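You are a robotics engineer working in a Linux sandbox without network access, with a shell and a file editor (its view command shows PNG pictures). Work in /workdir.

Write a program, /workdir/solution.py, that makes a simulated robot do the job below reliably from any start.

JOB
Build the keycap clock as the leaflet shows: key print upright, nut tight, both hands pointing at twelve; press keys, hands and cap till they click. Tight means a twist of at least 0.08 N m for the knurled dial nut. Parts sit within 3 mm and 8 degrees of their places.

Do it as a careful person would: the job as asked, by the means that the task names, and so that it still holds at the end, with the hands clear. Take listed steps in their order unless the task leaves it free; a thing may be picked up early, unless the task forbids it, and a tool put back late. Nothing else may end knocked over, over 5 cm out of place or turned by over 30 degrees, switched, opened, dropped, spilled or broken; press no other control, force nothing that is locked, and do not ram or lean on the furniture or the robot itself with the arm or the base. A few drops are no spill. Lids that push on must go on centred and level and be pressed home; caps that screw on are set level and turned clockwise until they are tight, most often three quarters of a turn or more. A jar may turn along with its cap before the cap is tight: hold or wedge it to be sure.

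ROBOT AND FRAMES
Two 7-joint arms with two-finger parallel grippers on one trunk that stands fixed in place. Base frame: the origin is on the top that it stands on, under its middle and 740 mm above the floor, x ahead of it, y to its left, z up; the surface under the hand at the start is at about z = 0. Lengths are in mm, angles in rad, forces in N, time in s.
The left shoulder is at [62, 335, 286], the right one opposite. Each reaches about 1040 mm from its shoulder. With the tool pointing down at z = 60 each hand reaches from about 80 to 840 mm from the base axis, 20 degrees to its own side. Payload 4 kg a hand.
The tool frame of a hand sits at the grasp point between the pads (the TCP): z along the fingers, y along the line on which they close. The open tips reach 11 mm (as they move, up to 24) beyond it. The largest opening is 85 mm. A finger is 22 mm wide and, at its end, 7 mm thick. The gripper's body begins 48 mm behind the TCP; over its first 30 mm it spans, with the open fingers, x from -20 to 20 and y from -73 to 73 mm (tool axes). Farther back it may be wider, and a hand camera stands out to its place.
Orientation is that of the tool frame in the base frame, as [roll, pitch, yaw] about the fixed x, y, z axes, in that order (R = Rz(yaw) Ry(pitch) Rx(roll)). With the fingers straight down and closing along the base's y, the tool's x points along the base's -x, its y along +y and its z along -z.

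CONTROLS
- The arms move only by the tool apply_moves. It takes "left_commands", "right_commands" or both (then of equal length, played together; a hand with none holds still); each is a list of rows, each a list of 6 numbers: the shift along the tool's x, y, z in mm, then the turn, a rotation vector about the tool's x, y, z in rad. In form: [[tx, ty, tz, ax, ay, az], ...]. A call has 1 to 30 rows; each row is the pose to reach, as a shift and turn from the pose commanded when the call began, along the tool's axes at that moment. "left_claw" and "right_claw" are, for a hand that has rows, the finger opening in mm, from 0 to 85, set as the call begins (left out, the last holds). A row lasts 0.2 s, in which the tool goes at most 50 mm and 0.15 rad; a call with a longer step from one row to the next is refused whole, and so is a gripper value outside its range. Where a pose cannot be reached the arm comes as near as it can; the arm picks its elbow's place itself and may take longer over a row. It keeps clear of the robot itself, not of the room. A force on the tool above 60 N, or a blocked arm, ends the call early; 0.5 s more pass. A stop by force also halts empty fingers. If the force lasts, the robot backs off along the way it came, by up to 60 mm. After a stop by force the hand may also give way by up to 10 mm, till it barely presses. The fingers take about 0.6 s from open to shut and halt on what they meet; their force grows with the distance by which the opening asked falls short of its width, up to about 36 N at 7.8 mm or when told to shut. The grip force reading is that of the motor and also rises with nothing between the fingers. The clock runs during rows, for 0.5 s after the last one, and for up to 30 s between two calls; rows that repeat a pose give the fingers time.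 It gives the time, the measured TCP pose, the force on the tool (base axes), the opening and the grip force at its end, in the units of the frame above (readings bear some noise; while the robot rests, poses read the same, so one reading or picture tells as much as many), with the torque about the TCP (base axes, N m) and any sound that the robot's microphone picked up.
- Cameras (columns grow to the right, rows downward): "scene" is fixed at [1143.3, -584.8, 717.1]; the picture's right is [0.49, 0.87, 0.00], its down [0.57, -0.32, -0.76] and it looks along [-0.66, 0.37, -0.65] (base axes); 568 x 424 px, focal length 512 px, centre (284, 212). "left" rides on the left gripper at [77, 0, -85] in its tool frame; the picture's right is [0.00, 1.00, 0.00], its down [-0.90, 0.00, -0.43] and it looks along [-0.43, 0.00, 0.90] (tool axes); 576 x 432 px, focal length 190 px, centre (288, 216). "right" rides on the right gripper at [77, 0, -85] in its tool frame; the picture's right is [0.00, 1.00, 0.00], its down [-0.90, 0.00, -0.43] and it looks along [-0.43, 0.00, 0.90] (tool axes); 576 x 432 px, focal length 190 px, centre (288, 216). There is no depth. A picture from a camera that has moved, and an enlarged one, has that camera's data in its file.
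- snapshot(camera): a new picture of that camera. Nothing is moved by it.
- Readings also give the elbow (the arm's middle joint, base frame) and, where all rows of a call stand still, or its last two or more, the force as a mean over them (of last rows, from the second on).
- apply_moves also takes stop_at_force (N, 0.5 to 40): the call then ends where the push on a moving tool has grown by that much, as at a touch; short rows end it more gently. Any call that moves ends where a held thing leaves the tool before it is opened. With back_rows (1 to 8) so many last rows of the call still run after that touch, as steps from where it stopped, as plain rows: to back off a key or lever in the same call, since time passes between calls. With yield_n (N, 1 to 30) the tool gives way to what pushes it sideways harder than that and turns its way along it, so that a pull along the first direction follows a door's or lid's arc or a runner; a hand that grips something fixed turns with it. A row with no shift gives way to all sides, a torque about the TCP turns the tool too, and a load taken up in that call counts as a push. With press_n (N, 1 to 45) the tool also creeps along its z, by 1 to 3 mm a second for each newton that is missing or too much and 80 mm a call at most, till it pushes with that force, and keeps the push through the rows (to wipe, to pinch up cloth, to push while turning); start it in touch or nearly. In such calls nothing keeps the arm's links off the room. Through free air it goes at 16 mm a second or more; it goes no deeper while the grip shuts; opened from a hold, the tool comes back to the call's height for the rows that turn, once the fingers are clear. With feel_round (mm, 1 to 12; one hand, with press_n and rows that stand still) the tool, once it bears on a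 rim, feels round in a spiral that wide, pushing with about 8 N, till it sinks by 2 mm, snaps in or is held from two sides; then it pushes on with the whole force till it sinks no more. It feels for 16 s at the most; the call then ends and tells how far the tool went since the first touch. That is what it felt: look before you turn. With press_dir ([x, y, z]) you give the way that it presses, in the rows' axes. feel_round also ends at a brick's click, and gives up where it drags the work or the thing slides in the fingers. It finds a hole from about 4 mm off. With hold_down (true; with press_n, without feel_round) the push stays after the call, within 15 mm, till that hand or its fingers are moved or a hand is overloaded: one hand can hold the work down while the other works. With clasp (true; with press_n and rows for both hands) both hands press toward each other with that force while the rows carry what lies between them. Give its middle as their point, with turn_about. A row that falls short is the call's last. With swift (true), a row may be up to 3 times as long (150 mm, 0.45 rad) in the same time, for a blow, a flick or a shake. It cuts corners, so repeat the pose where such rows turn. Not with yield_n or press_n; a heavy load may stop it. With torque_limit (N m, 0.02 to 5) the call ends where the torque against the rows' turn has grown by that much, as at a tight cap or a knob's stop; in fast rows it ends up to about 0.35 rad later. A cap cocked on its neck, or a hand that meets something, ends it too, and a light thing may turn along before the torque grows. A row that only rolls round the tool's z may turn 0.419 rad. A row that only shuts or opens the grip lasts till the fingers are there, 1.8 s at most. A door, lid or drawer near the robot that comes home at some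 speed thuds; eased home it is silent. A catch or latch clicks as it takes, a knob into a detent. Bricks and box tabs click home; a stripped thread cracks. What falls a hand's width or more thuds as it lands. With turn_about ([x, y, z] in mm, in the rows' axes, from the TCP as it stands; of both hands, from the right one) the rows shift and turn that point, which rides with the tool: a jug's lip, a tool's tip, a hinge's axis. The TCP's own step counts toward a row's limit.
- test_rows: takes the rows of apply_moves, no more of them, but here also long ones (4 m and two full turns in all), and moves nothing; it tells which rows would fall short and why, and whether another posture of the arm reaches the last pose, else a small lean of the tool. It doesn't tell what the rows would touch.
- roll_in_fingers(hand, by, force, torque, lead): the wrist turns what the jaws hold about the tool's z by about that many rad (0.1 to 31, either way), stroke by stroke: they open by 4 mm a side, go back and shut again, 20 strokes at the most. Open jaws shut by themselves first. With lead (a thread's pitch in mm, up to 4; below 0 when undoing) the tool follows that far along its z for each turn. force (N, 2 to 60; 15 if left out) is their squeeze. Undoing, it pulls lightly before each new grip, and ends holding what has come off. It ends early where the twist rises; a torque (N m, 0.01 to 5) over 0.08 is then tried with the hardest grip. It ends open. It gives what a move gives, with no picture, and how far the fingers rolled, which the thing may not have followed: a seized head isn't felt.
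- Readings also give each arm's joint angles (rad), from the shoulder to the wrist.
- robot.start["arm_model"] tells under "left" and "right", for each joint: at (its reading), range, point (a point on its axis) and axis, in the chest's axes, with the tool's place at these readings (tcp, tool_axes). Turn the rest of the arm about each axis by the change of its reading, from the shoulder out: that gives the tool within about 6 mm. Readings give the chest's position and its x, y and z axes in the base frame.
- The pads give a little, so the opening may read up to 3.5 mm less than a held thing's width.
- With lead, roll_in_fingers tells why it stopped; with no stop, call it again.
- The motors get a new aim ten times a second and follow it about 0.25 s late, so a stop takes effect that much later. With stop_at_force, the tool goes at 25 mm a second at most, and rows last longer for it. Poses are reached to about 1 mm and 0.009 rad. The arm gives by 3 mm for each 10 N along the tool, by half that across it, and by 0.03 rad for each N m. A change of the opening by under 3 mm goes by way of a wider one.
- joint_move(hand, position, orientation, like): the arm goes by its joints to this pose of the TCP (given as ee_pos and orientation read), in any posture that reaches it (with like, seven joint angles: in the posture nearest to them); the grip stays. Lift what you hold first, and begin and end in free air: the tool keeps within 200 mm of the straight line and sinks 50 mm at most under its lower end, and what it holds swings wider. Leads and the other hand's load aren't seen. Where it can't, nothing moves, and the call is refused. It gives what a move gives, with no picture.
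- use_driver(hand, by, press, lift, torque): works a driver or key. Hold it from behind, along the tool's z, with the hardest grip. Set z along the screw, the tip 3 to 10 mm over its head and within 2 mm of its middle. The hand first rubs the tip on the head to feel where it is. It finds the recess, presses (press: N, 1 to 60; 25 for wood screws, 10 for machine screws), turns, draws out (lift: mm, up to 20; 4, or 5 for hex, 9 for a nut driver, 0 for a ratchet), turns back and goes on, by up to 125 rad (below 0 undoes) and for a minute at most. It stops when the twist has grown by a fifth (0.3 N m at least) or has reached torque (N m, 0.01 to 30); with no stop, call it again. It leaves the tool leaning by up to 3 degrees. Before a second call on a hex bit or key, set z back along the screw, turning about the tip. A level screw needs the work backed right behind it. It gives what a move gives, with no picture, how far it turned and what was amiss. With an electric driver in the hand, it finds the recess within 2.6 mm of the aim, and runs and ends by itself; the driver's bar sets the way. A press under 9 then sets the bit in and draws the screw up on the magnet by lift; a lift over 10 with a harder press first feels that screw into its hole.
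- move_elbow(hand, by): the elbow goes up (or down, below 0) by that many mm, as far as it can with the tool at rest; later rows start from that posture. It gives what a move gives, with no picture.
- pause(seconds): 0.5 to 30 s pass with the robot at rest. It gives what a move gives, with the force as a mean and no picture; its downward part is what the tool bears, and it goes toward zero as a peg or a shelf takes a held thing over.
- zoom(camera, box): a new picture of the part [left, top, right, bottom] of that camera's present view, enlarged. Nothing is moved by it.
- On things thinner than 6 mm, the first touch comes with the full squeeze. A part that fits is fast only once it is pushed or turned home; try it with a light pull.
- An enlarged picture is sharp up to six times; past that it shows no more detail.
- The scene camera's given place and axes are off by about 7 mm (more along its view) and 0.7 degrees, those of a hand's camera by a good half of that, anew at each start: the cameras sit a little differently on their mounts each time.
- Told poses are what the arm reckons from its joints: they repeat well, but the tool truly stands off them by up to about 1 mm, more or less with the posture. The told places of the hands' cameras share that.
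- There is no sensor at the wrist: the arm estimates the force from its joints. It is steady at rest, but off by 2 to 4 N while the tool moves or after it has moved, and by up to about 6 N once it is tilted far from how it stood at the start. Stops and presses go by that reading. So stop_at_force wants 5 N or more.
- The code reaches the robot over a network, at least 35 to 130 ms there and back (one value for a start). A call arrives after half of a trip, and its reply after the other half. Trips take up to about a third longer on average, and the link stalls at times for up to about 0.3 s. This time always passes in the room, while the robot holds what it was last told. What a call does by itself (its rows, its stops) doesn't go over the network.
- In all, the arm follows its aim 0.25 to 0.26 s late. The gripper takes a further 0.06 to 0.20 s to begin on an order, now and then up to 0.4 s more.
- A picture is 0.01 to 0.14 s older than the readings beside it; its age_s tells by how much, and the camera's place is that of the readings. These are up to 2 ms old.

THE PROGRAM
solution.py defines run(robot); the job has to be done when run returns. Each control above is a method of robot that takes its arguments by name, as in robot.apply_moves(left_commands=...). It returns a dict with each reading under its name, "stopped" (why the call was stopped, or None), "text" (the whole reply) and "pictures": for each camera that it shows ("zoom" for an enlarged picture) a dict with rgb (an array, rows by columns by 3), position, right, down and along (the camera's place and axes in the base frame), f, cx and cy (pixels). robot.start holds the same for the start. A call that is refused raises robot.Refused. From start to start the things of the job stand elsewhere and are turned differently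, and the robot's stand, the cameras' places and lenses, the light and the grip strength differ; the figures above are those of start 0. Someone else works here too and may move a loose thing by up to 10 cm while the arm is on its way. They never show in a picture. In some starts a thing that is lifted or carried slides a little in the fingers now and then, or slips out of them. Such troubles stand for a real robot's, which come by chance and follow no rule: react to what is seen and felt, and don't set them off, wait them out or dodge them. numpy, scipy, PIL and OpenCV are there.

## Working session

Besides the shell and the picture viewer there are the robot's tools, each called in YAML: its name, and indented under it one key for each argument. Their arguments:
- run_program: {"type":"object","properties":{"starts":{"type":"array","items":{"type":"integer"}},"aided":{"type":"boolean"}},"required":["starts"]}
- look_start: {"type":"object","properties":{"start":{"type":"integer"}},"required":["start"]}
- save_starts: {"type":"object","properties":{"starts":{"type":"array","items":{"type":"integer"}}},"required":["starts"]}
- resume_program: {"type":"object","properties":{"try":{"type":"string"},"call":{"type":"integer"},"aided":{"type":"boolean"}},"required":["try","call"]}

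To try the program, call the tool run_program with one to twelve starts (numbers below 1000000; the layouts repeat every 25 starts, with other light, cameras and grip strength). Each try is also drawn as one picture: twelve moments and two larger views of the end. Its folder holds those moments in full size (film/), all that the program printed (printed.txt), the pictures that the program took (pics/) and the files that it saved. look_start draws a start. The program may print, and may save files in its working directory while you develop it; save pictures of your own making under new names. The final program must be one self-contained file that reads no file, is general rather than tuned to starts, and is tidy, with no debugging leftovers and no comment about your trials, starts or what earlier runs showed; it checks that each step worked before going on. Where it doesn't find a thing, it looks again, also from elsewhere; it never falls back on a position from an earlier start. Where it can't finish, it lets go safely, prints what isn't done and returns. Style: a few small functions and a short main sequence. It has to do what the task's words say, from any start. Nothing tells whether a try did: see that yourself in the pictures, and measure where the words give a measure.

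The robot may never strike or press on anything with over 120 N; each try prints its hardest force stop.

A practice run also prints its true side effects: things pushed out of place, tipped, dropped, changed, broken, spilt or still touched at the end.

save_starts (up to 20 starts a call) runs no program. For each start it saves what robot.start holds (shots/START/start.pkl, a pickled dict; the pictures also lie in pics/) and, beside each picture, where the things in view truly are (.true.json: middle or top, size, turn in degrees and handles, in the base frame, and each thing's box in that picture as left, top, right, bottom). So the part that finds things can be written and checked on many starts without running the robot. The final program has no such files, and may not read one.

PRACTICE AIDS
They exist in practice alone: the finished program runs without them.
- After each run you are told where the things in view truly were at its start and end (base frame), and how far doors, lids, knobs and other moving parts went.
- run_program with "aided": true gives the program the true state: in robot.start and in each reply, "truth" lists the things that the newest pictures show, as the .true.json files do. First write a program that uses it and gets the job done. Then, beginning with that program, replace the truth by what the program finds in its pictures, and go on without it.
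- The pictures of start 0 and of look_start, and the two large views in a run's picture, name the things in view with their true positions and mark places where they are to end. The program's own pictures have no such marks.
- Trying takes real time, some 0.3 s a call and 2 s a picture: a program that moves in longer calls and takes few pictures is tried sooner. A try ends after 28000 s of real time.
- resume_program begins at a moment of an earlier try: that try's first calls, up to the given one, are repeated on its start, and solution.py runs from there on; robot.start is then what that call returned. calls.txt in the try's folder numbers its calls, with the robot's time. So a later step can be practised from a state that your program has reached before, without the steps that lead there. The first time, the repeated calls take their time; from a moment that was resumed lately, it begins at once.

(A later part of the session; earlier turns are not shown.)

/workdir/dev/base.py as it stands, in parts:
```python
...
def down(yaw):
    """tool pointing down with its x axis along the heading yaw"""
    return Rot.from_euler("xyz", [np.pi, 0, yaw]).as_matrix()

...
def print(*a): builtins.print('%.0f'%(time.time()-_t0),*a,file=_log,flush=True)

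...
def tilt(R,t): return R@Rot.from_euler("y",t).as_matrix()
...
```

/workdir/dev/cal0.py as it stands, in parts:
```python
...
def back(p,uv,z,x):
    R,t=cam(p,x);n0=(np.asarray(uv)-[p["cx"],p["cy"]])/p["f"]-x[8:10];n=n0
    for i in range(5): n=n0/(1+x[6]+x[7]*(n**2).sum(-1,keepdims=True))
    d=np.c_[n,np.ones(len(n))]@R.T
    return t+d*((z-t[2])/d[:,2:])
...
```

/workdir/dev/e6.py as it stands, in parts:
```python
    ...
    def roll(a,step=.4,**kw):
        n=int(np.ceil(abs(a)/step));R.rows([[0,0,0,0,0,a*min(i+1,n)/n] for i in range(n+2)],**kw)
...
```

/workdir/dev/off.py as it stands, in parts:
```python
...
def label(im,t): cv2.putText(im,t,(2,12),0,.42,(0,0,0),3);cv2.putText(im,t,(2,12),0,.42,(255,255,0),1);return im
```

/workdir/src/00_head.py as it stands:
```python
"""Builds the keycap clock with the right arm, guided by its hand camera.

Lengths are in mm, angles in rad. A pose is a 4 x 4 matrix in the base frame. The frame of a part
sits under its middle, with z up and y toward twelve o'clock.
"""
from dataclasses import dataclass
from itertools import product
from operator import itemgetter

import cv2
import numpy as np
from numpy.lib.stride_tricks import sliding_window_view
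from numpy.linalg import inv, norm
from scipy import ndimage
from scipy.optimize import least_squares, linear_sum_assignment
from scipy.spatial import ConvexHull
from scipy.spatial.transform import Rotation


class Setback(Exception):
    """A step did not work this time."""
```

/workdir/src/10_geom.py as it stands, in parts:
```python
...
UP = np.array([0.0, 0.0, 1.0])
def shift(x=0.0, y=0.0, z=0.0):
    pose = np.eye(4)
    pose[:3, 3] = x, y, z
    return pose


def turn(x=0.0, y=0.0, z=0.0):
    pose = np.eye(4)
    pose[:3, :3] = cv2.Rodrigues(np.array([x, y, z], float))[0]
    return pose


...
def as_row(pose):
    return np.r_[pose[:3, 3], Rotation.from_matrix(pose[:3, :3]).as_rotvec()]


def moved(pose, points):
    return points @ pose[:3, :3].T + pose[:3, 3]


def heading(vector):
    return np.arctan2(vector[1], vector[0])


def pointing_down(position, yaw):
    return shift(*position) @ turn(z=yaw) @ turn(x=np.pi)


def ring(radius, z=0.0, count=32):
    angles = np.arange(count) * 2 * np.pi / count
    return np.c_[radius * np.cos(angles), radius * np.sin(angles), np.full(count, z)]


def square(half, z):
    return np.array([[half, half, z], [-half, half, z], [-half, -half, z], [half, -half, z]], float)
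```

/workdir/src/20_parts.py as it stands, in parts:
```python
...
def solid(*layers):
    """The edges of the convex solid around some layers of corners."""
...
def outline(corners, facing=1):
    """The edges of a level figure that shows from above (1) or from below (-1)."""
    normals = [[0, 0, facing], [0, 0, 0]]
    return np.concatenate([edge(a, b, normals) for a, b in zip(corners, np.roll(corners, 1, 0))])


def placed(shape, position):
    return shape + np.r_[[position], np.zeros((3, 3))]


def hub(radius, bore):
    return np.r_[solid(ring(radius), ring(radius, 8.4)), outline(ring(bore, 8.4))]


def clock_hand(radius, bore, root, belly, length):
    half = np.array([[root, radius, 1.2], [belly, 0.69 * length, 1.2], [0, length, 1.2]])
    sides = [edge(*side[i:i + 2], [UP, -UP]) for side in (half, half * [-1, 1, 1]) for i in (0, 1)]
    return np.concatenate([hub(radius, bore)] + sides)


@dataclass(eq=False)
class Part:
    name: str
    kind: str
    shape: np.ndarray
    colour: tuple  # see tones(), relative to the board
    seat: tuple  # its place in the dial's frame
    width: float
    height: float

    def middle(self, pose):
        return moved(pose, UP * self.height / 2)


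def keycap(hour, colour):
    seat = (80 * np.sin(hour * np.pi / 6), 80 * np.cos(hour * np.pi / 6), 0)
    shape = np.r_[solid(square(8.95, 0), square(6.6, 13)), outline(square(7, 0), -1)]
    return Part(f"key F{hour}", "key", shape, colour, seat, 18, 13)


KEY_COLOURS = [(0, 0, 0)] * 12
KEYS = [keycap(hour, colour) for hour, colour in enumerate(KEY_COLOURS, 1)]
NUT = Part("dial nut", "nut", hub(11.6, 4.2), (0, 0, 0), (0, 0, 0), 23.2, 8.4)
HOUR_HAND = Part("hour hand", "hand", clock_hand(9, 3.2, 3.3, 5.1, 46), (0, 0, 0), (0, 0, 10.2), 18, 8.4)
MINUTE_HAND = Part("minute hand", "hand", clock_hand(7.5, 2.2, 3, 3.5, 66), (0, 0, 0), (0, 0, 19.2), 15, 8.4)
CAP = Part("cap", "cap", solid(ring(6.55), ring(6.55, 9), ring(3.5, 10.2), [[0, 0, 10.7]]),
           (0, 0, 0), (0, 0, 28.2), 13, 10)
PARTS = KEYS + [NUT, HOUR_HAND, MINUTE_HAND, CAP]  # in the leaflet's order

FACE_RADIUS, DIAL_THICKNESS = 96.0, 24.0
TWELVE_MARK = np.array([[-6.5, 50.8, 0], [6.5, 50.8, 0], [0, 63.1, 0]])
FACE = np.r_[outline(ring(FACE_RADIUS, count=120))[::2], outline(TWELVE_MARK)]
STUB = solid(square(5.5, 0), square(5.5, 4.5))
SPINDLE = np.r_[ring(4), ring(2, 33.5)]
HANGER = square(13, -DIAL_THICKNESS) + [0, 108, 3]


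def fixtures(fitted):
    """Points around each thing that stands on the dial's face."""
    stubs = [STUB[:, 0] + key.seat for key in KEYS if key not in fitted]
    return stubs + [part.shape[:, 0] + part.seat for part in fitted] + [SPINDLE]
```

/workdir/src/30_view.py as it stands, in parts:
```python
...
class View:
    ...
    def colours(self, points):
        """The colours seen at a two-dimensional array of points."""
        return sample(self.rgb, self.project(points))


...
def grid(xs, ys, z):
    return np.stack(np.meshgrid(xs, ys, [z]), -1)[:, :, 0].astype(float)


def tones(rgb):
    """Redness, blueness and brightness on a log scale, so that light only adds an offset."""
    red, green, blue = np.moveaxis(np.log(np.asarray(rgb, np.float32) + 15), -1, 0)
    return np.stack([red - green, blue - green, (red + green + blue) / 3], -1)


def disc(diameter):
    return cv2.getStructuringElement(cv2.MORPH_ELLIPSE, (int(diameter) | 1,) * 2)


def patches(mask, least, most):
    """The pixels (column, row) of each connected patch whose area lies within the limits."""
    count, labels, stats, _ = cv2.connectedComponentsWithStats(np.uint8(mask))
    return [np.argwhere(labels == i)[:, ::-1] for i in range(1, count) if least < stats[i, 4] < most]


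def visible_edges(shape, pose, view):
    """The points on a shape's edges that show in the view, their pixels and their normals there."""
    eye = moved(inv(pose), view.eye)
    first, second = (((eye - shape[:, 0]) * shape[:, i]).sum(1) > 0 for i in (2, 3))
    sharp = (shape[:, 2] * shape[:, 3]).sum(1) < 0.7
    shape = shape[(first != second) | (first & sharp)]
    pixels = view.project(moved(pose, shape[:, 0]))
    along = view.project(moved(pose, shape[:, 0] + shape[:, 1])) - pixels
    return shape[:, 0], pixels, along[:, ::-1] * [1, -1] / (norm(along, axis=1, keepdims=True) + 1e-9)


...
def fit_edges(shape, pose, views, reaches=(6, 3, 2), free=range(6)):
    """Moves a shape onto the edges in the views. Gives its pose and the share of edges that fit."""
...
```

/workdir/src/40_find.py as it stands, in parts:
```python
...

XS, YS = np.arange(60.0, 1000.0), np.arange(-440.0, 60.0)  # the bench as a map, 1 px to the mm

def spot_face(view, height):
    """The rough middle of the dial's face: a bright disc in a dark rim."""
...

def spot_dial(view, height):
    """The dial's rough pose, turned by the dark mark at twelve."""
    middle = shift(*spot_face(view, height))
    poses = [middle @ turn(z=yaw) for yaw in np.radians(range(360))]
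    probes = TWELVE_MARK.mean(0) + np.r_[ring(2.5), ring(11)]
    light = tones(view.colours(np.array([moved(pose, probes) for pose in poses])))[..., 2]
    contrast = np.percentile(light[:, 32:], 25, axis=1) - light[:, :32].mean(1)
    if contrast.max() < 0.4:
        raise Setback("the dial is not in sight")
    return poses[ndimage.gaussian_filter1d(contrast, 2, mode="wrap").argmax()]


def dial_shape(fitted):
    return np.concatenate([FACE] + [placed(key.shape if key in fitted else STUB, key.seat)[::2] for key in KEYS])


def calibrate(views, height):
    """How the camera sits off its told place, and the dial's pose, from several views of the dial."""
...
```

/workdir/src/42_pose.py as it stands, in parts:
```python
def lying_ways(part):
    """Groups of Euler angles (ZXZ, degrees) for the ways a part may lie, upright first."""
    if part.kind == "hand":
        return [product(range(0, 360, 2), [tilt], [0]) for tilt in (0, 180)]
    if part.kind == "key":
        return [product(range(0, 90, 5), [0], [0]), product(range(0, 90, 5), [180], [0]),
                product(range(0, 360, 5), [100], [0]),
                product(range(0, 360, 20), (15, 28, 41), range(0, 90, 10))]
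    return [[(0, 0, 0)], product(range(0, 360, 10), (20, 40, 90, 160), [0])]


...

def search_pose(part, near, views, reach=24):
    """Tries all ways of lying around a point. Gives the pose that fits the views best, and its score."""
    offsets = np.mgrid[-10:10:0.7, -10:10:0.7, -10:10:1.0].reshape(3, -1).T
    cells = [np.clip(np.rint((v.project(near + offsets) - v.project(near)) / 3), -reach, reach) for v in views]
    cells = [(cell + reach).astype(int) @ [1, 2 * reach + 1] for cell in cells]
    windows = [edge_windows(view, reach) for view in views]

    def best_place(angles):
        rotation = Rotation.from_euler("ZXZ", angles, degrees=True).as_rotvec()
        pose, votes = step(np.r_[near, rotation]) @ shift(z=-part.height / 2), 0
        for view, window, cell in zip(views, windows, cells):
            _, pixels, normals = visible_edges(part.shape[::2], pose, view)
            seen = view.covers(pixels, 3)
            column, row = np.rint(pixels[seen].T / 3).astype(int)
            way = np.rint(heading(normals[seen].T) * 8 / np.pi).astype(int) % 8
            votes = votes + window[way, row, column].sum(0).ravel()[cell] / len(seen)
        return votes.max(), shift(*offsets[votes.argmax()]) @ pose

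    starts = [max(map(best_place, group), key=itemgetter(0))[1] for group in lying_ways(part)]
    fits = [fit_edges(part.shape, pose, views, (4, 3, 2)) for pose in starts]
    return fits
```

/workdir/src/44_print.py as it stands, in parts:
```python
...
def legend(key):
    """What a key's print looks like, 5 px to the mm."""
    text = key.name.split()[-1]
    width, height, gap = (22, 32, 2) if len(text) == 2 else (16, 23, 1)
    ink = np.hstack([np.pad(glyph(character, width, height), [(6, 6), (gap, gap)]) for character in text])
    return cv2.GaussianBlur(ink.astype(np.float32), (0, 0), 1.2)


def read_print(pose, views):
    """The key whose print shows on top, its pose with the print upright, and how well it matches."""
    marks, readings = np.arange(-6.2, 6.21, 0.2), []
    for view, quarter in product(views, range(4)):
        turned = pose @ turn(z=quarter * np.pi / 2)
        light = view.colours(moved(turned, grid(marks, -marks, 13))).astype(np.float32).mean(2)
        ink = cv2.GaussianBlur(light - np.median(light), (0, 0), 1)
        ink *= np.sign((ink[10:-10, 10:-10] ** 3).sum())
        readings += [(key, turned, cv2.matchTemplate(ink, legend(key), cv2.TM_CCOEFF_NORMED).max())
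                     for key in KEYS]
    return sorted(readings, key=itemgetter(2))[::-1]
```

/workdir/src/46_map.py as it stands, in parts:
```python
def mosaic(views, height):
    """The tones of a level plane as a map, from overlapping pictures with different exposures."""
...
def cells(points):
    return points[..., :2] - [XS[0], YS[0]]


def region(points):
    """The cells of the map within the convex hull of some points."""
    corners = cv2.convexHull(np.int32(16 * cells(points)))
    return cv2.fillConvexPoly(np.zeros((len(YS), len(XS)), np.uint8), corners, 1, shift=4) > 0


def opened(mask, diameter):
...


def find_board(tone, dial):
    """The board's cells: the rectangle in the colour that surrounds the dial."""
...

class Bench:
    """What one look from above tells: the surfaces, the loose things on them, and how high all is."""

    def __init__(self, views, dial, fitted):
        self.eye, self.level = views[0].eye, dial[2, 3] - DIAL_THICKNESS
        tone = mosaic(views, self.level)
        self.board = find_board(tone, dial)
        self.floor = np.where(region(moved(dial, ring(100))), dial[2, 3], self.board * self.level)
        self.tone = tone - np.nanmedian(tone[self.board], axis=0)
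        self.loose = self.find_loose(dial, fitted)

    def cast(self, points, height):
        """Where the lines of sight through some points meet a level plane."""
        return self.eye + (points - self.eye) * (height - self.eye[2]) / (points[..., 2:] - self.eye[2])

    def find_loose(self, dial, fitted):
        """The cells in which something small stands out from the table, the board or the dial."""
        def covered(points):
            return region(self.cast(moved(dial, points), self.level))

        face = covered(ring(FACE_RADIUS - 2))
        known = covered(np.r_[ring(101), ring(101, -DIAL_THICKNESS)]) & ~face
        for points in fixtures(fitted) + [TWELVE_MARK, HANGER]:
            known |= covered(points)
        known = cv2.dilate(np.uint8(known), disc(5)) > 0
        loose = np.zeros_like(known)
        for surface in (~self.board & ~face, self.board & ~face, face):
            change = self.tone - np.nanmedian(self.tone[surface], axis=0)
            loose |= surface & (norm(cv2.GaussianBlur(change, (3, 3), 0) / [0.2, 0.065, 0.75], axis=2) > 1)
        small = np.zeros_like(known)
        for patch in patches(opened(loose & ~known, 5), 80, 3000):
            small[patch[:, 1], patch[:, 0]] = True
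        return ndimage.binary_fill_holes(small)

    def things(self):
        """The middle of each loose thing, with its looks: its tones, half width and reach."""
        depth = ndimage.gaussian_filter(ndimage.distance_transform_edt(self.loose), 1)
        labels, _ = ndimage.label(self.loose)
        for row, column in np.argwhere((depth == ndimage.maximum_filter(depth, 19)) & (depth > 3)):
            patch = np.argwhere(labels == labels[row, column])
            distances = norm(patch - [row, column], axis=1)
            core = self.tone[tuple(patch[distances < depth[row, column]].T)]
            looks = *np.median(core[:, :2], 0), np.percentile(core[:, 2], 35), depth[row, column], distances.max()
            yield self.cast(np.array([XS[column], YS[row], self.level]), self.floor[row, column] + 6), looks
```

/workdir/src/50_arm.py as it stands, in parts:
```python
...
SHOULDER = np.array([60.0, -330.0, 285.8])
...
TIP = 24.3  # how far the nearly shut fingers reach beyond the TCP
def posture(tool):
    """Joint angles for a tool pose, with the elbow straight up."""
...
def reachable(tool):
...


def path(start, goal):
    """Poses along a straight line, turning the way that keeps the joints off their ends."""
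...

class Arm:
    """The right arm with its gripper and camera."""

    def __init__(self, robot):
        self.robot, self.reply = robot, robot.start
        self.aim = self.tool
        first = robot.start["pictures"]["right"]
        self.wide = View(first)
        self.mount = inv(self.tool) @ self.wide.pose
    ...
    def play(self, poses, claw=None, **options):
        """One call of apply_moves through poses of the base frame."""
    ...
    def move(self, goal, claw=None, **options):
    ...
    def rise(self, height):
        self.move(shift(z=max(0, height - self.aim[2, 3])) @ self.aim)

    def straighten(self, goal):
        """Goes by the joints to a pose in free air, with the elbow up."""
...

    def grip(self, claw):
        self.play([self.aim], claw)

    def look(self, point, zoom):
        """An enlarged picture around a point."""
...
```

```bash
cd /workdir && python3 - <<'E'
s=open('src/20_parts.py').read()
a=s.index("@dataclass");b=s.index("FACE_RADIUS, DIAL")
s=s[:a]+'''@dataclass(eq=False)
class Part:
    name: str
    kind: str
    shape: np.ndarray
    looks: tuple  # from afar: its tones against the board, half width and reach
    seat: tuple  # its place in the dial's frame
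    width: float
    height: float

    def middle(self, pose):
        return moved(pose, UP * self.height / 2)


def keycap(hour, colour):
    seat = (80 * np.sin(hour * np.pi / 6), 80 * np.cos(hour * np.pi / 6), 0)
    shape = np.r_[solid(square(8.95, 0), square(6.6, 13)), outline(square(7, 0), -1)]
    return Part(f"key F{hour}", "key", shape, (*colour, 9.5, 14), seat, 18, 13)


KEY_COLOURS = {
    "orange": (0.46, -0.48, -0.4), "yellow": (0.06, -0.89, -0.35), "green": (-0.57, -0.41, -0.8),
    "teal": (-0.75, 0.09, -0.55), "blue": (-0.26, 0.49, -0.4), "purple": (0.19, 0.54, -0.55),
    "pink": (0.32, 0.24, -0.1), "brown": (0.21, -0.15, -0.9), "black": (-0.06, 0.09, -0.9),
    "grey": (-0.09, 0.1, -0.05), "white": (-0.08, 0.08, 0.3), "red": (0.78, 0.02, -0.6)}
KEYS = [keycap(hour, colour) for hour, colour in enumerate(KEY_COLOURS.values(), 1)]
NUT = Part("dial nut", "nut", hub(11.6, 4.2), (0.15, -0.7, -0.25, 13, 15), (0, 0, 0), 23.2, 8.4)
HOUR_HAND = Part("hour hand", "hand", clock_hand(9, 3.2, 3.3, 5.1, 46),
                 (-0.06, 0.1, -0.9, 8, 38), (0, 0, 10.2), 18, 8.4)
MINUTE_HAND = Part("minute hand", "hand", clock_hand(7.5, 2.2, 3, 3.5, 66),
                   (0.84, 0.03, -0.4, 8, 57), (0, 0, 19.2), 15, 8.4)
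CAP = Part("cap", "cap", solid(ring(6.55), ring(6.55, 9), ring(3.5, 10.2), [[0, 0, 10.7]]),
           (-0.06, 0.1, -0.85, 5.5, 9.5), (0, 0, 28.2), 13, 10)
PARTS = KEYS + [NUT, HOUR_HAND, MINUTE_HAND, CAP]  # in the leaflet's order

'''+s[b:]
open('src/20_parts.py','w').write(s)

s=open('src/42_pose.py').read()
s=s.replace('''    fits = [fit_edges(part.shape, pose, views, (4, 3, 2)) for pose in starts]
    return fits
''','''    fits = [fit_edges(part.shape, pose, views, (4, 3, 2)) for pose in starts]
    return max(fits, key=lambda fit: fit[1] + 0.04 * (tilt(fit[0]) < 0.06))
''').replace("[tilt], [0]) for tilt in (0, 180)]","[flip], [0]) for flip in (0, 180)]")
open('src/42_pose.py','w').write(s)
s=open('src/44_print.py').read()
a=s.index("def read_print")
s=s[:a]+'''def print_upright(key, pose, views):
    """Checks that the key bears its own print, and turns its frame so that the print is upright."""
    marks, readings = np.arange(-6.2, 6.21, 0.2), []
    for view, quarter in product(views, range(4)):
        turned = pose @ turn(z=quarter * np.pi / 2)
        light = view.colours(moved(turned, grid(marks, -marks, key.height))).astype(np.float32).mean(2)
        ink = cv2.GaussianBlur(light - np.median(light), (0, 0), 1)
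        ink *= np.sign((ink[10:-10, 10:-10] ** 3).sum())
        matches = {other: cv2.matchTemplate(ink, legend(other), cv2.TM_CCOEFF_NORMED).max() for other in KEYS}
        readings.append((max(matches.values()), matches[key], turned))
    best, own, pose = max(readings, key=itemgetter(0))
    if own < max(0.68, best - 0.015):
        raise Setback("the print is not the expected one")
    return pose

'''
open('src/44_print.py','w').write(s)
s=open('src/10_geom.py').read()
s=s.replace('''def pointing_down''','''def tilt(pose):
    return np.arccos(np.clip(pose[2, 2], -1, 1))


def pointing_down''')
open('src/10_geom.py','w').write(s)

s=open('src/46_map.py').read()
a=s.index("class Bench")
s=s[:a]+'''class Bench:
    """What a look from above tells: the surfaces, the loose things on them, and how high all is."""

    def __init__(self, views, dial, fitted):
        self.eye, self.level = views[0].eye, dial[2, 3] - DIAL_THICKNESS
        tone = mosaic(views, self.level)
        self.board = find_board(tone, dial)
        self.tone = tone - np.nanmedian(tone[self.board], axis=0)
        odd = self.standing_out(dial, fitted)
        large = cv2.dilate(opened(odd, 45), disc(5)) > 0
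        self.loose = ndimage.binary_fill_holes(opened(odd & ~large, 5))
        self.floor = np.where(region(moved(dial, ring(101))), dial[2, 3], self.board * self.level)
        leaflet = ndimage.distance_transform_edt(large & (YS[:, None] > dial[1, 3]) & (XS > 200))
        self.fixed = np.maximum(self.floor, np.minimum(2.5 * leaflet * ~self.board, 280))
        for points in fixtures(fitted) + [HANGER]:
            self.fixed = np.maximum(self.fixed, region(moved(dial, points)) * moved(dial, points)[:, 2].max())

    def cast(self, points, height):
        """Where the lines of sight through some points meet a level plane."""
        return self.eye + (points - self.eye) * (height - self.eye[2]) / (points[..., 2:] - self.eye[2])

    def covered(self, pose, points, margin=0):
        return cv2.dilate(np.uint8(region(self.cast(moved(pose, points), self.level))), disc(2 * margin)) > 0

    def standing_out(self, dial, fitted):
        """The cells that show neither the table, the board nor the clock."""
        face = self.covered(dial, ring(FACE_RADIUS - 3))
        clock = self.covered(dial, np.r_[ring(101), ring(101, -DIAL_THICKNESS)], 2) & ~face
        for points in fixtures(fitted) + [TWELVE_MARK, HANGER]:
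            clock |= self.covered(dial, points, 2)
        contrast = np.zeros(face.shape)
        for surface in (~self.board, self.board, face):
            change = self.tone[surface] - np.nanmedian(self.tone[surface], axis=0)
            contrast[surface] = np.fmin(norm(change / [0.2, 0.065, 0.75], axis=1), 1.8)
        odd = np.uint8(ndimage.gaussian_filter(contrast * ~clock, 1) > 0.95)
        return cv2.morphologyEx(opened(odd, 3), cv2.MORPH_CLOSE, disc(5)) > 0

    def things(self):
        """The middle of each loose thing, with its looks."""
        depth = ndimage.gaussian_filter(ndimage.distance_transform_edt(self.loose), 1)
        labels, _ = ndimage.label(self.loose)
        for peak in map(tuple, np.argwhere((depth == ndimage.maximum_filter(depth, 19)) & (depth > 3.5))):
            patch = np.argwhere(labels == labels[peak])
            distances = norm(patch - peak, axis=1)
            core = self.tone[tuple(patch[distances < depth[peak]].T)]
            looks = *np.median(core[:, :2], 0), np.percentile(core[:, 2], 35), depth[peak], distances.max()
            y, x = patch[distances < 14].mean(0) + [YS[0], XS[0]]
            yield self.cast(np.array([x, y, self.level]), self.floor[peak] + 6), np.array(looks)

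    def take_away(self, part, pose):
        self.loose = opened(self.loose & ~self.covered(pose, part.shape[:, 0], 5), 5) > 0

    def clearance(self, points):
        """How far the lowest of some points stays above whatever is under it."""
        under = nearest_cells(points)
        top = np.maximum(self.fixed[under], self.floor[under] + 16 * self.loose[under])
        return (points[..., 2] - top).min(-1)

    def free_spot(self, near):
        """A place on the board with room around it, where the tool can point straight down."""
        places = grid(XS, YS, self.level)
        room = ndimage.distance_transform_edt((self.fixed == self.level) & ~self.loose)
        awkward = np.maximum(abs(norm((places - SHOULDER)[..., :2], axis=2) - 490) - 130, 0)
        merit = np.minimum(room, 45) - 0.3 * awkward - 0.02 * norm(places - near, axis=2)
        return places.reshape(-1, 3)[merit.argmax()]

'''
s=s.replace('''def region(points)''','''def nearest_cells(points):
    index = np.clip(np.rint(cells(points)), 0, [len(XS) - 1, len(YS) - 1]).astype(int)
    return index[..., 1], index[..., 0]


def region(points)''')
open('src/46_map.py','w').write(s)
s=open('src/30_view.py').read()
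a=s.index("def patches");b=s.index("def visible_edges")
open('src/30_view.py','w').write(s[:a]+s[b:])
E
sed -i 's/np.arange(-440.0, 60.0)/np.arange(-440.0, 150.0)/' src/40_find.py; sed -i 's/, linear_sum_assignment//' src/00_head.py
cat > src/60_grasp.py <<'E'

# ---------------------------------------------------------------- planning grips

ROOM = 12  # by how much the fingers open wider than a part


def block(xs, ys, zs, spacing):
    """Points through a box with these bounds, and through its mirror image on the tool's other side."""
    axes = [np.linspace(low, high, int((high - low) / spacing + 1.99)) for low, high in (xs, ys, zs)]
    points = np.array(list(product(*axes)))
    return np.r_[points, points * [1, -1, 1]]


@cache
def hand_points(width):
    """The fingers around a thing of this width, the gripper, its camera and the wrist, in the tool frame."""
    shut, wide = width / 2, (width + ROOM) / 2
    return np.r_[block((-11, 11), (shut, wide + 7), (TIP - 12, TIP), 3.7),
                 block((-11, 11), (shut, wide + 14), (TIP - 30, TIP - 16), 7.4),
                 block((-14, 14), (shut, wide + 28), (-35, TIP - 40), 14),
                 block((-20, 20), (7, 73), (-78, -48), 20),
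                 block((40, 100), (8, 25), (-110, -70), 20),
                 np.concatenate([ring(46, z, 12) for z in range(-320, -70, 30)])]


def firmness(part, grips):
    """The share of the part's flank that lies between the pads; its foot counts most."""
    half = 7 if part.kind == "key" else 3
    flank = np.array(list(product(np.linspace(-half, half, 7), [0], np.arange(1.5, part.height), [1])))
    x, _, z, _ = np.moveaxis(inv(grips) @ flank.T, 1, 0)
    return np.average((abs(x) < 11) & (z < TIP), axis=1, weights=np.exp(-flank[:, 2] / 8))


def ways_to_grip(part, pose, bench):
    """Tool poses in the part's frame that are in reach and touch nothing else, each with its merit."""
    sides = {"key": range(0, 360, 90), "hand": (-20, 0, 20, 160, 180, 200)}.get(part.kind, range(0, 360, 15))
    depths = np.array([shift(z=part.height / 2 - 1.2 - TIP + extra) for extra in np.arange(-8, 3.1, 0.5)])
    for side, pitch, across in product(np.radians(sides), np.radians(range(-180, 180, 5)), range(-6, 7, 3)):
        flank = pose @ turn(z=side)
        grips = pointing_down(UP * part.height / 2, 0) @ turn(y=pitch) @ shift(across) @ depths
        tools = flank @ grips
        if tools[0, 2, 2] > -0.57 or not (reachable(tools[-1]) and reachable(shift(z=60) @ tools[0])):
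            continue
        fingers = moved(tools[0], hand_points(part.width)) + (tools - tools[0])[:, None, :3, 3]
        below_foot = np.maximum(1 - (grips @ [0, 0, TIP, 1])[:, 2] + 11 * abs(np.sin(pitch)), 0)
        merit = firmness(part, grips) - 0.05 * below_foot * (abs(pitch) < 1.3) - 9 * (bench.clearance(fingers) < 1)
        if merit.max() > 0.05:
            yield turn(z=side) @ grips[merit.argmax()], merit.max() - 0.8 * abs(pitch) - 0.005 * abs(across)


def fits_on(part, grip, seat, bench):
    """Whether the part can go straight onto its seat with this grip."""
    tool = seat @ grip
    return (grip[2, 2] < -0.99 and grip[2, 3] < TIP + 3.5 and reachable(tool)
            and bench.clearance(moved(shift(z=45) @ tool, hand_points(part.width))) > 0)


def seat_for(part, grip, dial):
    """The part's pose on the dial; a round one is turned to suit the wrist."""
    seat = dial @ shift(*part.seat)
    if part.kind in ("nut", "cap"):
        seat = seat @ turn(z=heading(seat[:3, 3] - SHOULDER) - heading((seat @ grip)[:, 0]))
    return seat


def choose_grip(part, pose, dial, bench):
    """The best grip: one that fits on at once and faces the dial, or else the most upright one."""
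    def worth(way):
        grip, merit = way
        seat = seat_for(part, grip, dial)
        facing = (dial - seat)[:3, 3] @ (seat @ grip)[:3, 0] / 80
        return merit + fits_on(part, grip, seat, bench) * (0.5 + 0.02 * facing) - 0.003 * abs(posture(pose @ grip)[6])

    ways = list(ways_to_grip(part, pose, bench))
    if not ways:
        raise Setback("there is no room to grip it")
    return max(ways, key=worth)[0]


def ways_to_set_down(part, grip, spot, bench):
    """Tool poses that leave a held part on the spot, each with its cost; upright is cheapest."""
    body = np.r_[hand_points(part.width), moved(inv(grip), part.shape[:, 0])]
    for yaw, pitch in product(np.radians(range(0, 360, 15)), np.radians(range(-55, 56, 5))):
        tool = pointing_down(spot, yaw) @ turn(y=pitch) @ shift(*-part.middle(inv(grip)))
        tool = shift(z=0.8 - bench.clearance(moved(tool, body))) @ tool
        pose = tool @ inv(grip)
        fall = moved(pose, part.shape[:, 0])[:, 2].min() - spot[2]
        outward = pose[:2, 2] @ (spot - SHOULDER)[:2] / 500
        rest = min(tilt(pose), 1.2) + (tilt(pose) > 0.8) * (abs(tilt(pose) - 1.75) + 0.05 * outward)
        if fall < 12 and reachable(tool) and reachable(shift(z=60) @ tool):
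            yield tool, rest + 0.05 * fall + 0.01 * abs(posture(tool)[4:]).sum()

E
cat > src/70_build.py <<'E'

# ---------------------------------------------------------------- building

LOOKOUTS = [(520, -175, 380), (450, -215, 360), (590, -215, 360)]
TRIES = 8


class Builder:
    """The steps of the job, and what is known of the bench and the clock meanwhile."""

    def __init__(self, robot):
        self.arm = Arm(robot)
        self.dial = self.bench = None
        self.fitted = []  # the parts that are on the dial
        self.held = None  # the part in the fingers, with the tool's pose in its frame
        self.tried = []  # where the present part was looked for in vain

    def travel(self, goal, claw=None):
        """Goes to a tool pose, no higher than it takes to clear what is on the bench."""
        body = hand_points(round(self.arm.width))
        if self.held:
            body = np.r_[body, moved(inv(self.held[1]), self.held[0].shape[:, 0])]
        start = self.arm.aim
        level = max(pose[2, 3] + 12 - self.bench.clearance(moved(pose, body)) for pose in path(start, goal))
        over = [shift(z=level - pose[2, 3]) @ pose for pose in (start, goal) if pose[2, 3] < level]
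        for pose in over + [goal]:
            self.arm.move(pose, claw)

    def go_to_lookout(self, attempt):
        lookout = pointing_down(LOOKOUTS[attempt % len(LOOKOUTS)], -np.pi / 2)
        self.arm.rise(140)
        self.arm.move(lookout, 85)
        self.arm.straighten(lookout)

    def calibrate_camera(self, attempt):
        """Looks at the dial from several sides to learn how the camera sits on its mount."""
        self.arm.straighten(pointing_down(LOOKOUTS[attempt % len(LOOKOUTS)], -np.pi / 2))
        middle = spot_dial(self.arm.look([520, -180, 35], 1.8), 35)[:3, 3]
        views = []
        for yaw, pitch in zip((-1.6, -1.6, 0, 1.6, 1.6), (-0.4, 0.45, 0, 0.45, -0.4)):
            tool = pointing_down(middle, heading(middle - SHOULDER) + yaw) @ turn(y=pitch) @ shift(-10, 0, -105)
            self.arm.move(tool)
            views.append(self.arm.look(middle, 1.7))
            middle = spot_face(views[-1], 35)
        self.arm.mount_error, self.dial = calibrate(views, 35)

    def find_dial(self, views):
        """Updates the dial's pose from views, of which the first shows most of it."""
        shape = dial_shape(self.fitted)
        dial, score = fit_edges(shape, self.dial, views, (10, 5, 2), free=(0, 1, 5))
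        if score < 0.4 or norm(dial - self.dial) > 4 or not shows_mark(views[0], dial):
            dial = spot_dial(views[0], dial[2, 3])
            dial[2, 3] = self.dial[2, 3]
            dial, score = fit_edges(shape, dial, views, (10, 5, 2), free=(0, 1, 5))
        if score < 0.4:
            raise Setback("the dial is not in sight")
        self.dial = dial

    def survey(self, attempt):
        self.go_to_lookout(attempt)
        views = [self.arm.look([x, -200, 15], 2) for x in (520, 230, 810)]
        self.find_dial(views[:1])
        self.bench = Bench(views, self.dial, self.fitted)

    def likeliest_place(self, part):
        """Where something looks most like the part; it may also be on its seat already."""
        options = [(place, np.log1p(((looks - part.looks) / [0.08, 0.08, 0.2, 1.7, 6]) ** 2).sum())
                   for place, looks in self.bench.things()]
        options.append((part.middle(self.dial @ shift(*part.seat)), 7))
        return min(options, key=lambda o: o[1] + 3 * sum(norm(o[0] - place) < 10 for place in self.tried))[0]

    def inspect(self, part, near):
        """Looks closely at a place from two sides. Gives the pose of the part that lies there."""
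        views = []
        for side in sorted((-1.5, 1.5), key=lambda side: abs(side - posture(self.arm.aim)[6])):
            self.travel(viewpoint(near, side), part.width + ROOM)
            views.append(self.arm.look(near, 4.5))
        pose, score = search_pose(part, near, views)
        if score < 0.5:
            raise Setback("it was not found")
        if part is NUT and pose[2, 2] < 0:
            pose = pose @ pointing_down(UP * part.height, 0)
        floor = self.bench.floor[nearest_cells(pose[:3, 3])]
        if tilt(pose) < 0.1 and abs(pose[2, 3] - floor) < 3:
            pose = shift(*part.middle(pose)[:2], floor) @ turn(z=heading(pose[:, 0]))
        return print_upright(part, pose, views) if part.kind == "key" and tilt(pose) < 0.8 else pose

    def pick(self, part, pose, grip):
        tool = pose @ grip
        self.travel(tool @ shift(z=-28), part.width + ROOM)
        view = self.arm.look(part.middle(pose), 4)
        level = shift(*pose[:3, 3])
        seen, score = fit_edges(reframed(part.shape, inv(level) @ pose), level, [view], (10, 5, 2), free=(0, 1))
        if score < 0.35 or norm(seen - level) > 3:
            raise Setback("it is no longer where it was seen")
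        self.arm.move(seen @ inv(level) @ tool, stop_at_force=12)
        self.arm.grip(0)
        self.held = part, grip
        if not -4 < self.arm.width - part.width < 1:
            raise Setback("the fingers did not close on it as expected")

    def release(self):
        """Opens the fingers a little and draws them back."""
        self.arm.grip(min(self.arm.width + ROOM, 85))
        self.held = None
        self.arm.move(self.arm.aim @ shift(z=-35))

    def set_down(self):
        """Lays the held part on a free spot, as upright as the grip allows. Gives its new place."""
        spot = self.bench.free_spot(self.arm.aim[:3, 3])
        ways = list(ways_to_set_down(*self.held, spot, self.bench))
        if not ways:
            raise Setback("there is no room to set it down")
        tool = min(ways, key=itemgetter(1))[0]
        self.travel(shift(z=15) @ tool)
        self.arm.play([tool], stop_at_force=8)
        self.release()
        return spot + 6 * UP

    def fetch(self, part):
        """Takes the part from above, first laying it down anew as often as that takes."""
        near = self.likeliest_place(part)
        self.tried.append(near)
        for _ in range(6):
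            pose = self.inspect(part, near)
            self.bench.take_away(part, pose)
            grip = choose_grip(part, pose, self.dial, self.bench)
            self.pick(part, pose, grip)
            if tilt(pose) < 0.1 and fits_on(part, grip, seat_for(part, grip, self.dial), self.bench):
                return
            near = self.set_down()
        raise Setback("it would not stand upright")

    def line_up(self, part, height):
        """Brings the held part to a height over its seat, going by how it lies in the fingers."""
        for _ in range(4):
            grip = self.held[1]
            self.travel(shift(z=height) @ seat_for(part, grip, self.dial) @ grip)
            close = self.arm.look(part.middle(self.arm.tool @ inv(grip)), 3.5)
            self.find_dial([self.arm.look(self.dial[:3, 3], 1.2), close])
            pose, score = fit_edges(part.shape, self.arm.tool @ inv(grip), [close], (8, 4, 2))
            goal = shift(z=height) @ seat_for(part, grip, self.dial) @ grip
            if norm((goal - self.arm.tool)[:3, 3]) < 8:
                return self.arm.move(goal)
        raise Setback("it could not be lined up")

    def press_on(self, part):
        """Lowers the held part onto its seat and presses, no harder than it takes to click."""
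        self.line_up(part, 20 if part.kind == "key" else 46 - part.seat[2])
        home = seat_for(part, self.held[1], self.dial) @ self.held[1]
        self.arm.play([shift(z=3) @ home], stop_at_force=6)
        for force in (5, 7, 9, 11, 14, 18):
            self.arm.play([self.arm.aim] * 6, press_n=force)
            if "snap" in self.arm.reply["text"]:
                return self.release()
        raise Setback("it did not click")

    def dial_turn(self):
        """How far the dial has turned clockwise since it was last seen."""
        before = self.dial
        self.find_dial([self.arm.look(self.dial[:3, 3], 1.2)])
        return -heading((inv(before) @ self.dial)[:, 0])

    def screw_on(self, part):
        """Runs the nut down in long strokes, then in short ones till the dial turns along with it."""
        self.line_up(part, 46)
        home = seat_for(part, self.held[1], self.dial) @ self.held[1]
        self.arm.play([shift(z=THREAD + 1) @ home], stop_at_force=6)
        self.arm.play([self.arm.aim] * 6, press_n=5)
        if self.arm.tool[2, 3] > home[2, 3] + THREAD + 2:
            raise Setback("it did not reach its thread")
        turned = 0
        while turned < 2 * np.pi * (THREAD + 2):
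            if self.arm.reply["right_joint angles"][6] < -2.3:
                self.arm.grip(part.width + ROOM)
                self.arm.roll(self.arm.reply["right_joint angles"][6] - 2.75)
                lift = max(THREAD - turned / (2 * np.pi), 0) + 1
                self.arm.move(pointing_down(home[:3, 3] + lift * UP, heading(self.arm.aim[:, 0])))
                self.arm.grip(0)
            free = 2 * np.pi * (THREAD - 0.25) - turned
            stroke = min(max(free, 0.25), self.arm.reply["right_joint angles"][6] + 2.75)
            self.arm.roll(stroke, press_n=3)
            turned += stroke
            if self.dial_turn() > 0.04:
                return self.release()
        raise Setback("it did not get tight")

    def check(self, part):
        """Looks whether the part sits in its place."""
        views = [self.arm.look(self.dial[:3, 3], 1.2), self.arm.look(moved(self.dial, np.array(part.seat)), 3.5)]
        self.find_dial(views)
        seat = self.dial @ shift(*part.seat)
        pose, score = fit_edges(part.shape, seat, views[1:], (8, 4, 2), free=(2, 5))
        miss = as_row(inv(seat) @ pose)
        if score < 0.3 or abs(miss[2]) > 2 or (part.kind in ("key", "hand") and abs(miss[5]) > 0.08):
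            raise Setback("it does not sit in its place")

    def fit(self, part, attempt):
        self.survey(attempt)
        self.fetch(part)
        (self.screw_on if part is NUT else self.press_on)(part)
        self.check(part)
        self.fitted.append(part)
        self.tried.clear()

    def let_go(self):
        """Gets the fingers empty and clear after a setback."""
        if self.held and self.arm.width > 4:
            with suppress(Setback):
                self.set_down()
        if self.held:
            self.release()

    def persist(self, action, *arguments):
        for attempt in range(TRIES):
            try:
                return action(*arguments, attempt)
            except Setback:
                self.let_go()
                if attempt == TRIES - 1:
                    raise


def park_left_arm(robot):
    """Lifts the left hand and takes it to its own side, out of the way."""
    axes = Rotation.from_euler("xyz", robot.start["left_orientation"]).inv()
    aside = max(250 - robot.start["left_ee_pos"][1], 0)
    way = np.r_[np.linspace([0, 0, 25], [0, 0, 100], 4), np.linspace([0, 0, 100], [0, aside, 100], 10)]
    robot.apply_moves(left_commands=np.c_[axes.apply(way), 0 * way].tolist())


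def run(robot):
    builder = Builder(robot)
    try:
        park_left_arm(robot)
        builder.persist(builder.calibrate_camera)
        for part in PARTS:
            builder.persist(builder.fit, part)
        builder.arm.rise(200)
    except (Setback, robot.Refused) as trouble:
        missing = ", ".join(part.name for part in PARTS if part not in builder.fitted)
        print(f"Not done: {missing} ({trouble}).")
E
python3 - <<'E'
s=open('src/50_arm.py').read()
s=s.replace('''class Arm:''','''def viewpoint(point, side):
    """A tool pose that aims at a point from close by, with the camera turned to one side."""
    for lean in sorted(np.arange(-0.9, 0.91, 0.05), key=abs):
        tool = shift(*point) @ turn(z=heading(point - SHOULDER)) @ turn(y=lean) @ pointing_down(85 * UP, side)
        if reachable(tool):
            return tool
    raise Setback("it lies out of reach")


class Arm:''')
s=s.replace('''    def grip(self''','''    def roll(self, angle, **options):
        """Turns the tool about its own axis, clockwise as seen from above."""
        angles = np.linspace(0, angle, int(abs(angle) / 0.4) + 2)[1:].tolist()
        self.reply = self.robot.apply_moves(right_commands=[[0] * 5 + [a] for a in angles + angles[-1:]], **options)
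        self.aim = self.tool

    def grip(self''')
s=s.replace('''        self.move(shift(z=max(0, height - self.aim[2, 3])) @ self.aim)''','''        if self.aim[2, 3] < height:
            self.move(shift(z=height - self.aim[2, 3]) @ self.aim)''')
open('src/50_arm.py','w').write(s)
s=open('src/20_parts.py').read()
s=s.replace('''def placed(shape, position):
    return shape + np.r_[[position], np.zeros((3, 3))]''','''def reframed(shape, pose):
    return shape @ pose[:3, :3].T + np.r_[[pose[:3, 3]], np.zeros((3, 3))]''')
s=s.replace("SPINDLE =","THREAD = 6  # its length, and the nut's turns on it\nSPINDLE =")
open('src/20_parts.py','w').write(s)
s=open('src/40_find.py').read()
s=s.replace('''    return np.concatenate([FACE] + [placed(key.shape if key in fitted else STUB, key.seat)[::2] for key in KEYS])''','''    hours = [reframed(key.shape if key in fitted else STUB, shift(*key.seat))[::2] for key in KEYS]
    return np.concatenate([FACE] + hours)''')
a=s.index("def spot_dial");b=s.index("def dial_shape")
s=s[:a]+'''def mark_contrast(view, dial):
    """How much darker than its surroundings the view is where the mark at twelve would be."""
    probes = TWELVE_MARK.mean(0) + np.array([ring(2.5), ring(11)])
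    inside, around = tones(view.colours(moved(dial, probes)))[..., 2]
    return np.percentile(around, 25) - inside.mean()


def shows_mark(view, dial):
    return mark_contrast(view, dial) > 0.4


def spot_dial(view, height):
    """The dial's rough pose, turned by the dark mark at twelve."""
    middle = shift(*spot_face(view, height))
    poses = [middle @ turn(z=yaw) for yaw in np.radians(range(360))]
    contrast = np.array([mark_contrast(view, pose) for pose in poses])
    if contrast.max() < 0.4:
        raise Setback("the dial is not in sight")
    return poses[ndimage.gaussian_filter1d(contrast, 2, mode="wrap").argmax()]


'''+s[b:]
open('src/40_find.py','w').write(s)
s=open('src/00_head.py').read()
s=s.replace("from dataclasses import dataclass\n","from contextlib import suppress\nfrom dataclasses import dataclass\nfrom functools import cache\n")
open('src/00_head.py','w').write(s)
E
python3 dev/t3.py 2>&1 | head -32
```

```text
1 [ 495.81 -190.81   33.78    0.      0.     -0.01] 0.9674306393244874 19 1.2494337558746338
[-0.26 -1.99  0.31] [5.24 6.87 2.78]
2 [ 523.04 -152.43   43.      0.      0.     -0.  ] 0.9432098765432099 20 1.0064976215362549
[ 3.35 -2.43  8.87] [ 6.52  4.42 12.  ]
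3 [ 529.69 -151.18   34.04    0.      0.      0.04] 0.9565217391304348 19 1.003321647644043
[-0.84  0.    0.1 ] [6.5  1.67 4.  ]
6 [ 526.11 -119.47   34.52   -0.     -0.     -3.04] 0.9466506036292333 20 0.9807119369506836
[-0.08  2.3   0.41] [5.11 3.56 6.  ]
8 [ 519.5  -150.49   33.79    0.      0.      0.01] 0.9543209876543209 20 0.9887707233428955
[-0.14 -0.27  0.2 ] [6.41 2.37 2.79]
11 [ 525.1  -148.26   34.5     0.      0.     -0.02] 0.9490562566268591 20 1.0094263553619385
[-0.38 -0.5   0.77] [7.16 2.64 3.5 ]
4 [ 531.83 -144.09   32.15    0.      0.     -0.02] 0.9359903381642513 22 0.9776918888092041
[ 2.82  4.38 -1.41] [4.42 5.54 1.85]
1 7 [ 0.45 -0.47 -0.47  9.94 13.89] [ 0.38 -0.53 -0.56  9.37 12.37] [ 0.49 -0.46 -0.27 10.16 14.87]
2 7 [ 0.06 -0.89 -0.4  10.31 15.13] [ 0.01 -0.95 -0.48  9.54 14.56] [ 0.09 -0.74 -0.21 10.8  16.4 ]
3 7 [-0.58 -0.41 -0.8  10.26 15.26] [-0.62 -0.48 -0.88  9.68 14.56] [-0.47 -0.32 -0.54 10.98 16.28]
4 7 [-0.78  0.09 -0.55 10.18 14.32] [-0.82  0.09 -0.69  9.27 13.93] [-0.6   0.1  -0.31 10.45 14.76]
5 7 [-0.25  0.49 -0.43 10.06 13.89] [-0.29  0.44 -0.65  8.84 13.04] [-0.22  0.52 -0.25 10.44 14.76]
6 7 [ 0.19  0.55 -0.59 10.48 14.87] [ 0.11  0.41 -0.67  9.8  14.32] [ 0.23  0.59 -0.38 10.93 15.62]
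7 7 [ 0.32  0.24 -0.1   9.82 14.87] [ 0.25  0.23 -0.19  9.32 14.21] [ 0.36  0.25  0.07 10.91 15.81]
8 7 [ 0.22 -0.17 -0.99  6.41 15.52] [ 0.21 -0.18 -1.05  4.9  12.04] [ 0.24 -0.13 -0.88  7.77 16.97]
9 7 [-0.06  0.09 -0.9   8.46 12.37] [-0.08  0.06 -1.25  7.86 11.18] [-0.05  0.11 -0.82  9.14 13.34]
10 7 [-0.09  0.1   0.03  8.07 11.4 ] [-0.1   0.09 -0.17  7.64 11.31] [-0.08  0.1   0.07  8.37 12.37]
11 10 [-0.08  0.08  0.33  6.78 10.26] [-0.09  0.05  0.17  6.28  9.22] [-0.05  0.12  0.43  9.05 17.49]
12 7 [ 0.78  0.02 -0.73  9.51 14.14] [ 0.74 -0.03 -0.91  8.33 13.6 ] [ 0.87  0.05 -0.49 10.4  15.52]
13 7 [ 0.15 -0.69 -0.23 12.87 15.65] [ 0.15 -0.74 -0.47 12.49 15.  ] [ 0.17 -0.67 -0.17 13.04 16.4 ]
14 7 [-0.06  0.1  -0.92  7.94 38.28] [-0.07  0.09 -1.11  7.75 35.13] [-0.05  0.11 -0.86  8.72 44.01]
15 7 [ 0.84  0.03 -0.42  7.86 57.43] [ 0.77  0.02 -0.48  7.72 54.38] [ 0.89  0.04 -0.33  8.3  61.68]
[[-0.07  0.13 -0.97  4.09 38.95]
 [ 0.87  0.01 -0.43  3.74 53.49]
 [ 0.88  0.01 -0.43  3.74 50.33]
```

```bash
cd /workdir && sed -i 's/np.mgrid\[-10:10:0.7, -10:10:0.7, -10:10:1.0\]/np.mgrid[-13:13:0.7, -13:13:0.7, -10:10:1.0]/; s/views, reach=24/views, reach=28/' src/42_pose.py && cat > dev/harness.py <<'E'

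# ================================================================ DEV HARNESS
import pickle as _pk, time as _time, traceback as _tb
np.set_printoptions(precision=2, suppress=True, linewidth=220)
_log=open("log.txt","w");_t0=_time.time();_out=[]
def L(*a): print("%4.0f #%d"%(_time.time()-_t0,Proxy.n),*a,file=_log,flush=True)
def P(p): return "[%.1f %.1f %.1f | yaw %.1f tilt %.1f]"%(*p[:3,3],np.degrees(heading(p[:,0])),np.degrees(tilt(p)))
class Proxy:
    n=0;truth=None
    def __init__(s,r): s.r=r;s.start=r.start;s.Refused=r.Refused
    def __getattr__(s,name):
        def call(**kw):
            r=getattr(s.r,name)(**kw);Proxy.n+=1
            if name=="zoom": Proxy.truth=r.get("truth")
            if "right_ee_pos" in r:
                extra=[l for l in r["text"].split("\n") if not l.startswith(("t:","left_","right_","chest","right joints allow","left joints allow")) and l!=r["stopped"]]
                o={k:v for k,v in kw.items() if k not in("right_commands","left_commands","position","orientation","like","hand")}
                L("    .",name[:5],len(kw.get("right_commands",[])),o,"t",r["t"],r["right_ee_pos"],"F",r["right_ft_force"],"w",r["right_width"],"q",r["right_joint angles"],"STOP "+r["stopped"] if r["stopped"] else "","TEXT %s"%extra if extra else "")
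            return r
        return call
def _show(v):
    if isinstance(v,np.ndarray): return P(v) if v.shape==(4,4) else str(v) if v.size<8 else "-"
    if isinstance(v,Part): return v.name
    if isinstance(v,(tuple,list)): return "("+",".join(map(_show,v))+")"
    if isinstance(v,(float,np.floating)): return "%.2f"%v
    return str(v) if isinstance(v,(int,str,bool,np.bool_,type(None))) else "-"
def _wrap(owner,name):
    f=owner[name] if isinstance(owner,dict) else getattr(owner,name)
    def g(*a,**k):
        try: r=f(*a,**k)
        except Setback as e:
            if not hasattr(e,"told"): e.told=1;L("SETBACK in",name,_show(a),e)
            raise
        L(" ",name,_show(a),"->",_show(r));return r
    owner.__setitem__(name,g) if isinstance(owner,dict) else setattr(owner,name,g)
for _n in ("calibrate","search_pose","choose_grip"): _wrap(globals(),_n)
for _n in vars(Builder).copy():
    if not _n.startswith("_") and _n not in("travel","persist","go_to_lookout") and callable(getattr(Builder,_n)): _wrap(Builder,_n)
_fe=fit_edges
def fit_edges(shape,pose,views,*a,**k):
    import sys
    p,s=_fe(shape,pose,views,*a,**k);who=sys._getframe(1).f_code.co_name
    if who not in("calibrate","search_pose"):
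        t=min(Proxy.truth,key=lambda t:norm(np.array(t["centre"])-p[:3,3]-[0,0,5])+100*(("round" in t["name"])!=(who=="find_dial"))) if Proxy.truth else None
        L("   fit",who,P(p),"%.2f"%s,"d",as_row(inv(pose)@p),"" if t is None else (t["centre"],t["yaw"],t["tilt"]))
        _out.append((Proxy.n,who,pose,p,s))
    return p,s
_run=run;_bi=Builder.__init__
def _init(s,r): _bi(s,r);Proxy.b=s
Builder.__init__=_init
def run(robot):
    try: globals().get("main",_run)(Proxy(robot))
    except BaseException: L(_tb.format_exc());raise
    finally: _pk.dump((Proxy.b.arm.mount_error,_out),open("out.pkl","wb"));L("END")
E
cat src/*.py dev/harness.py > solution.py; python3 -c "import ast;ast.parse(open('solution.py').read())"
```

```text
(no output)
```

run_program:
  starts: [3]
  aided: true

```text
start 3: the program ran to its end; ended at 225 s after 139 calls; force stops 0; side effects: none; picture: runs/014_start3/film.png
truly, at the start (base frame, mm): round clock dial middle [530.0, -141.0, 38.0], turned 2.0 degrees; function keycap middle [703.0, -195.0, 16.0], turned 33.0 degrees; function keycap middle [298.0, -326.0, 16.0], turned -70.0 degrees; function keycap middle [824.0, -329.0, 10.0], turned -88.0 degrees; function keycap middle [203.0, -234.0, 16.0], turned 3.0 degrees; function keycap middle [368.0, -356.0, 8.0], turned -152.0 degrees; function keycap middle [772.0, -213.0, 16.0], turned 144.0 degrees; function keycap middle [257.0, -198.0, 16.0], turned 118.0 degrees; function keycap middle [875.0, -195.0, 16.0], turned -150.0 degrees; function keycap middle [759.0, -352.0, 7.0], turned -47.0 degrees; function keycap middle [393.0, -177.0, 16.0], turned 142.0 degrees; function keycap middle [755.0, -252.0, 16.0], turned 4.0 degrees; function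 keycap middle [227.0, -268.0, 16.0], turned -8.0 degrees; knurled dial nut middle [389.0, -96.0, 14.0], turned 156.0 degrees; hour hand middle [292.0, -66.0, 13.0], turned 121.0 degrees; minute hand middle [747.0, -81.0, 13.0], turned -28.0 degrees
truly, at the end (base frame, mm): round clock dial middle [531.0, -140.0, 38.0], turned 3.0 degrees; function keycap middle [568.0, -79.0, 40.0], turned 2.0 degrees; function keycap middle [298.0, -326.0, 16.0], turned -70.0 degrees; function keycap middle [824.0, -329.0, 10.0], turned -88.0 degrees; function keycap middle [203.0, -234.0, 16.0], turned 3.0 degrees; function keycap middle [368.0, -356.0, 8.0], turned -152.0 degrees; function keycap middle [772.0, -213.0, 16.0], turned 144.0 degrees; function keycap middle [257.0, -198.0, 16.0], turned 118.0 degrees; function keycap middle [875.0, -195.0, 16.0], turned -150.0 degrees; function keycap middle [759.0, -352.0, 7.0], turned -47.0 degrees; function keycap middle [393.0, -177.0, 16.0], turned 142.0 degrees; function keycap middle [755.0, -252.0, 16.0], turned 4.0 degrees; function keycap middle [227.0, -268.0, 16.0], turned -8.0 degrees; knurled dial nut middle [389.0, -96.0, 14.0], turned 156.0 degrees; hour hand middle [292.0, -66.0, 13.0], turned 121.0 degrees; minute hand middle [747.0, -81.0, 13.0], turned -28.0 degrees
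Not done: key F1, key F2, key F3, key F4, key F5, key F6, key F7, key F8, key F9, key F10, key F11, key F12, dial nut, hour hand, minute hand, cap (the print is not the expected one).
```

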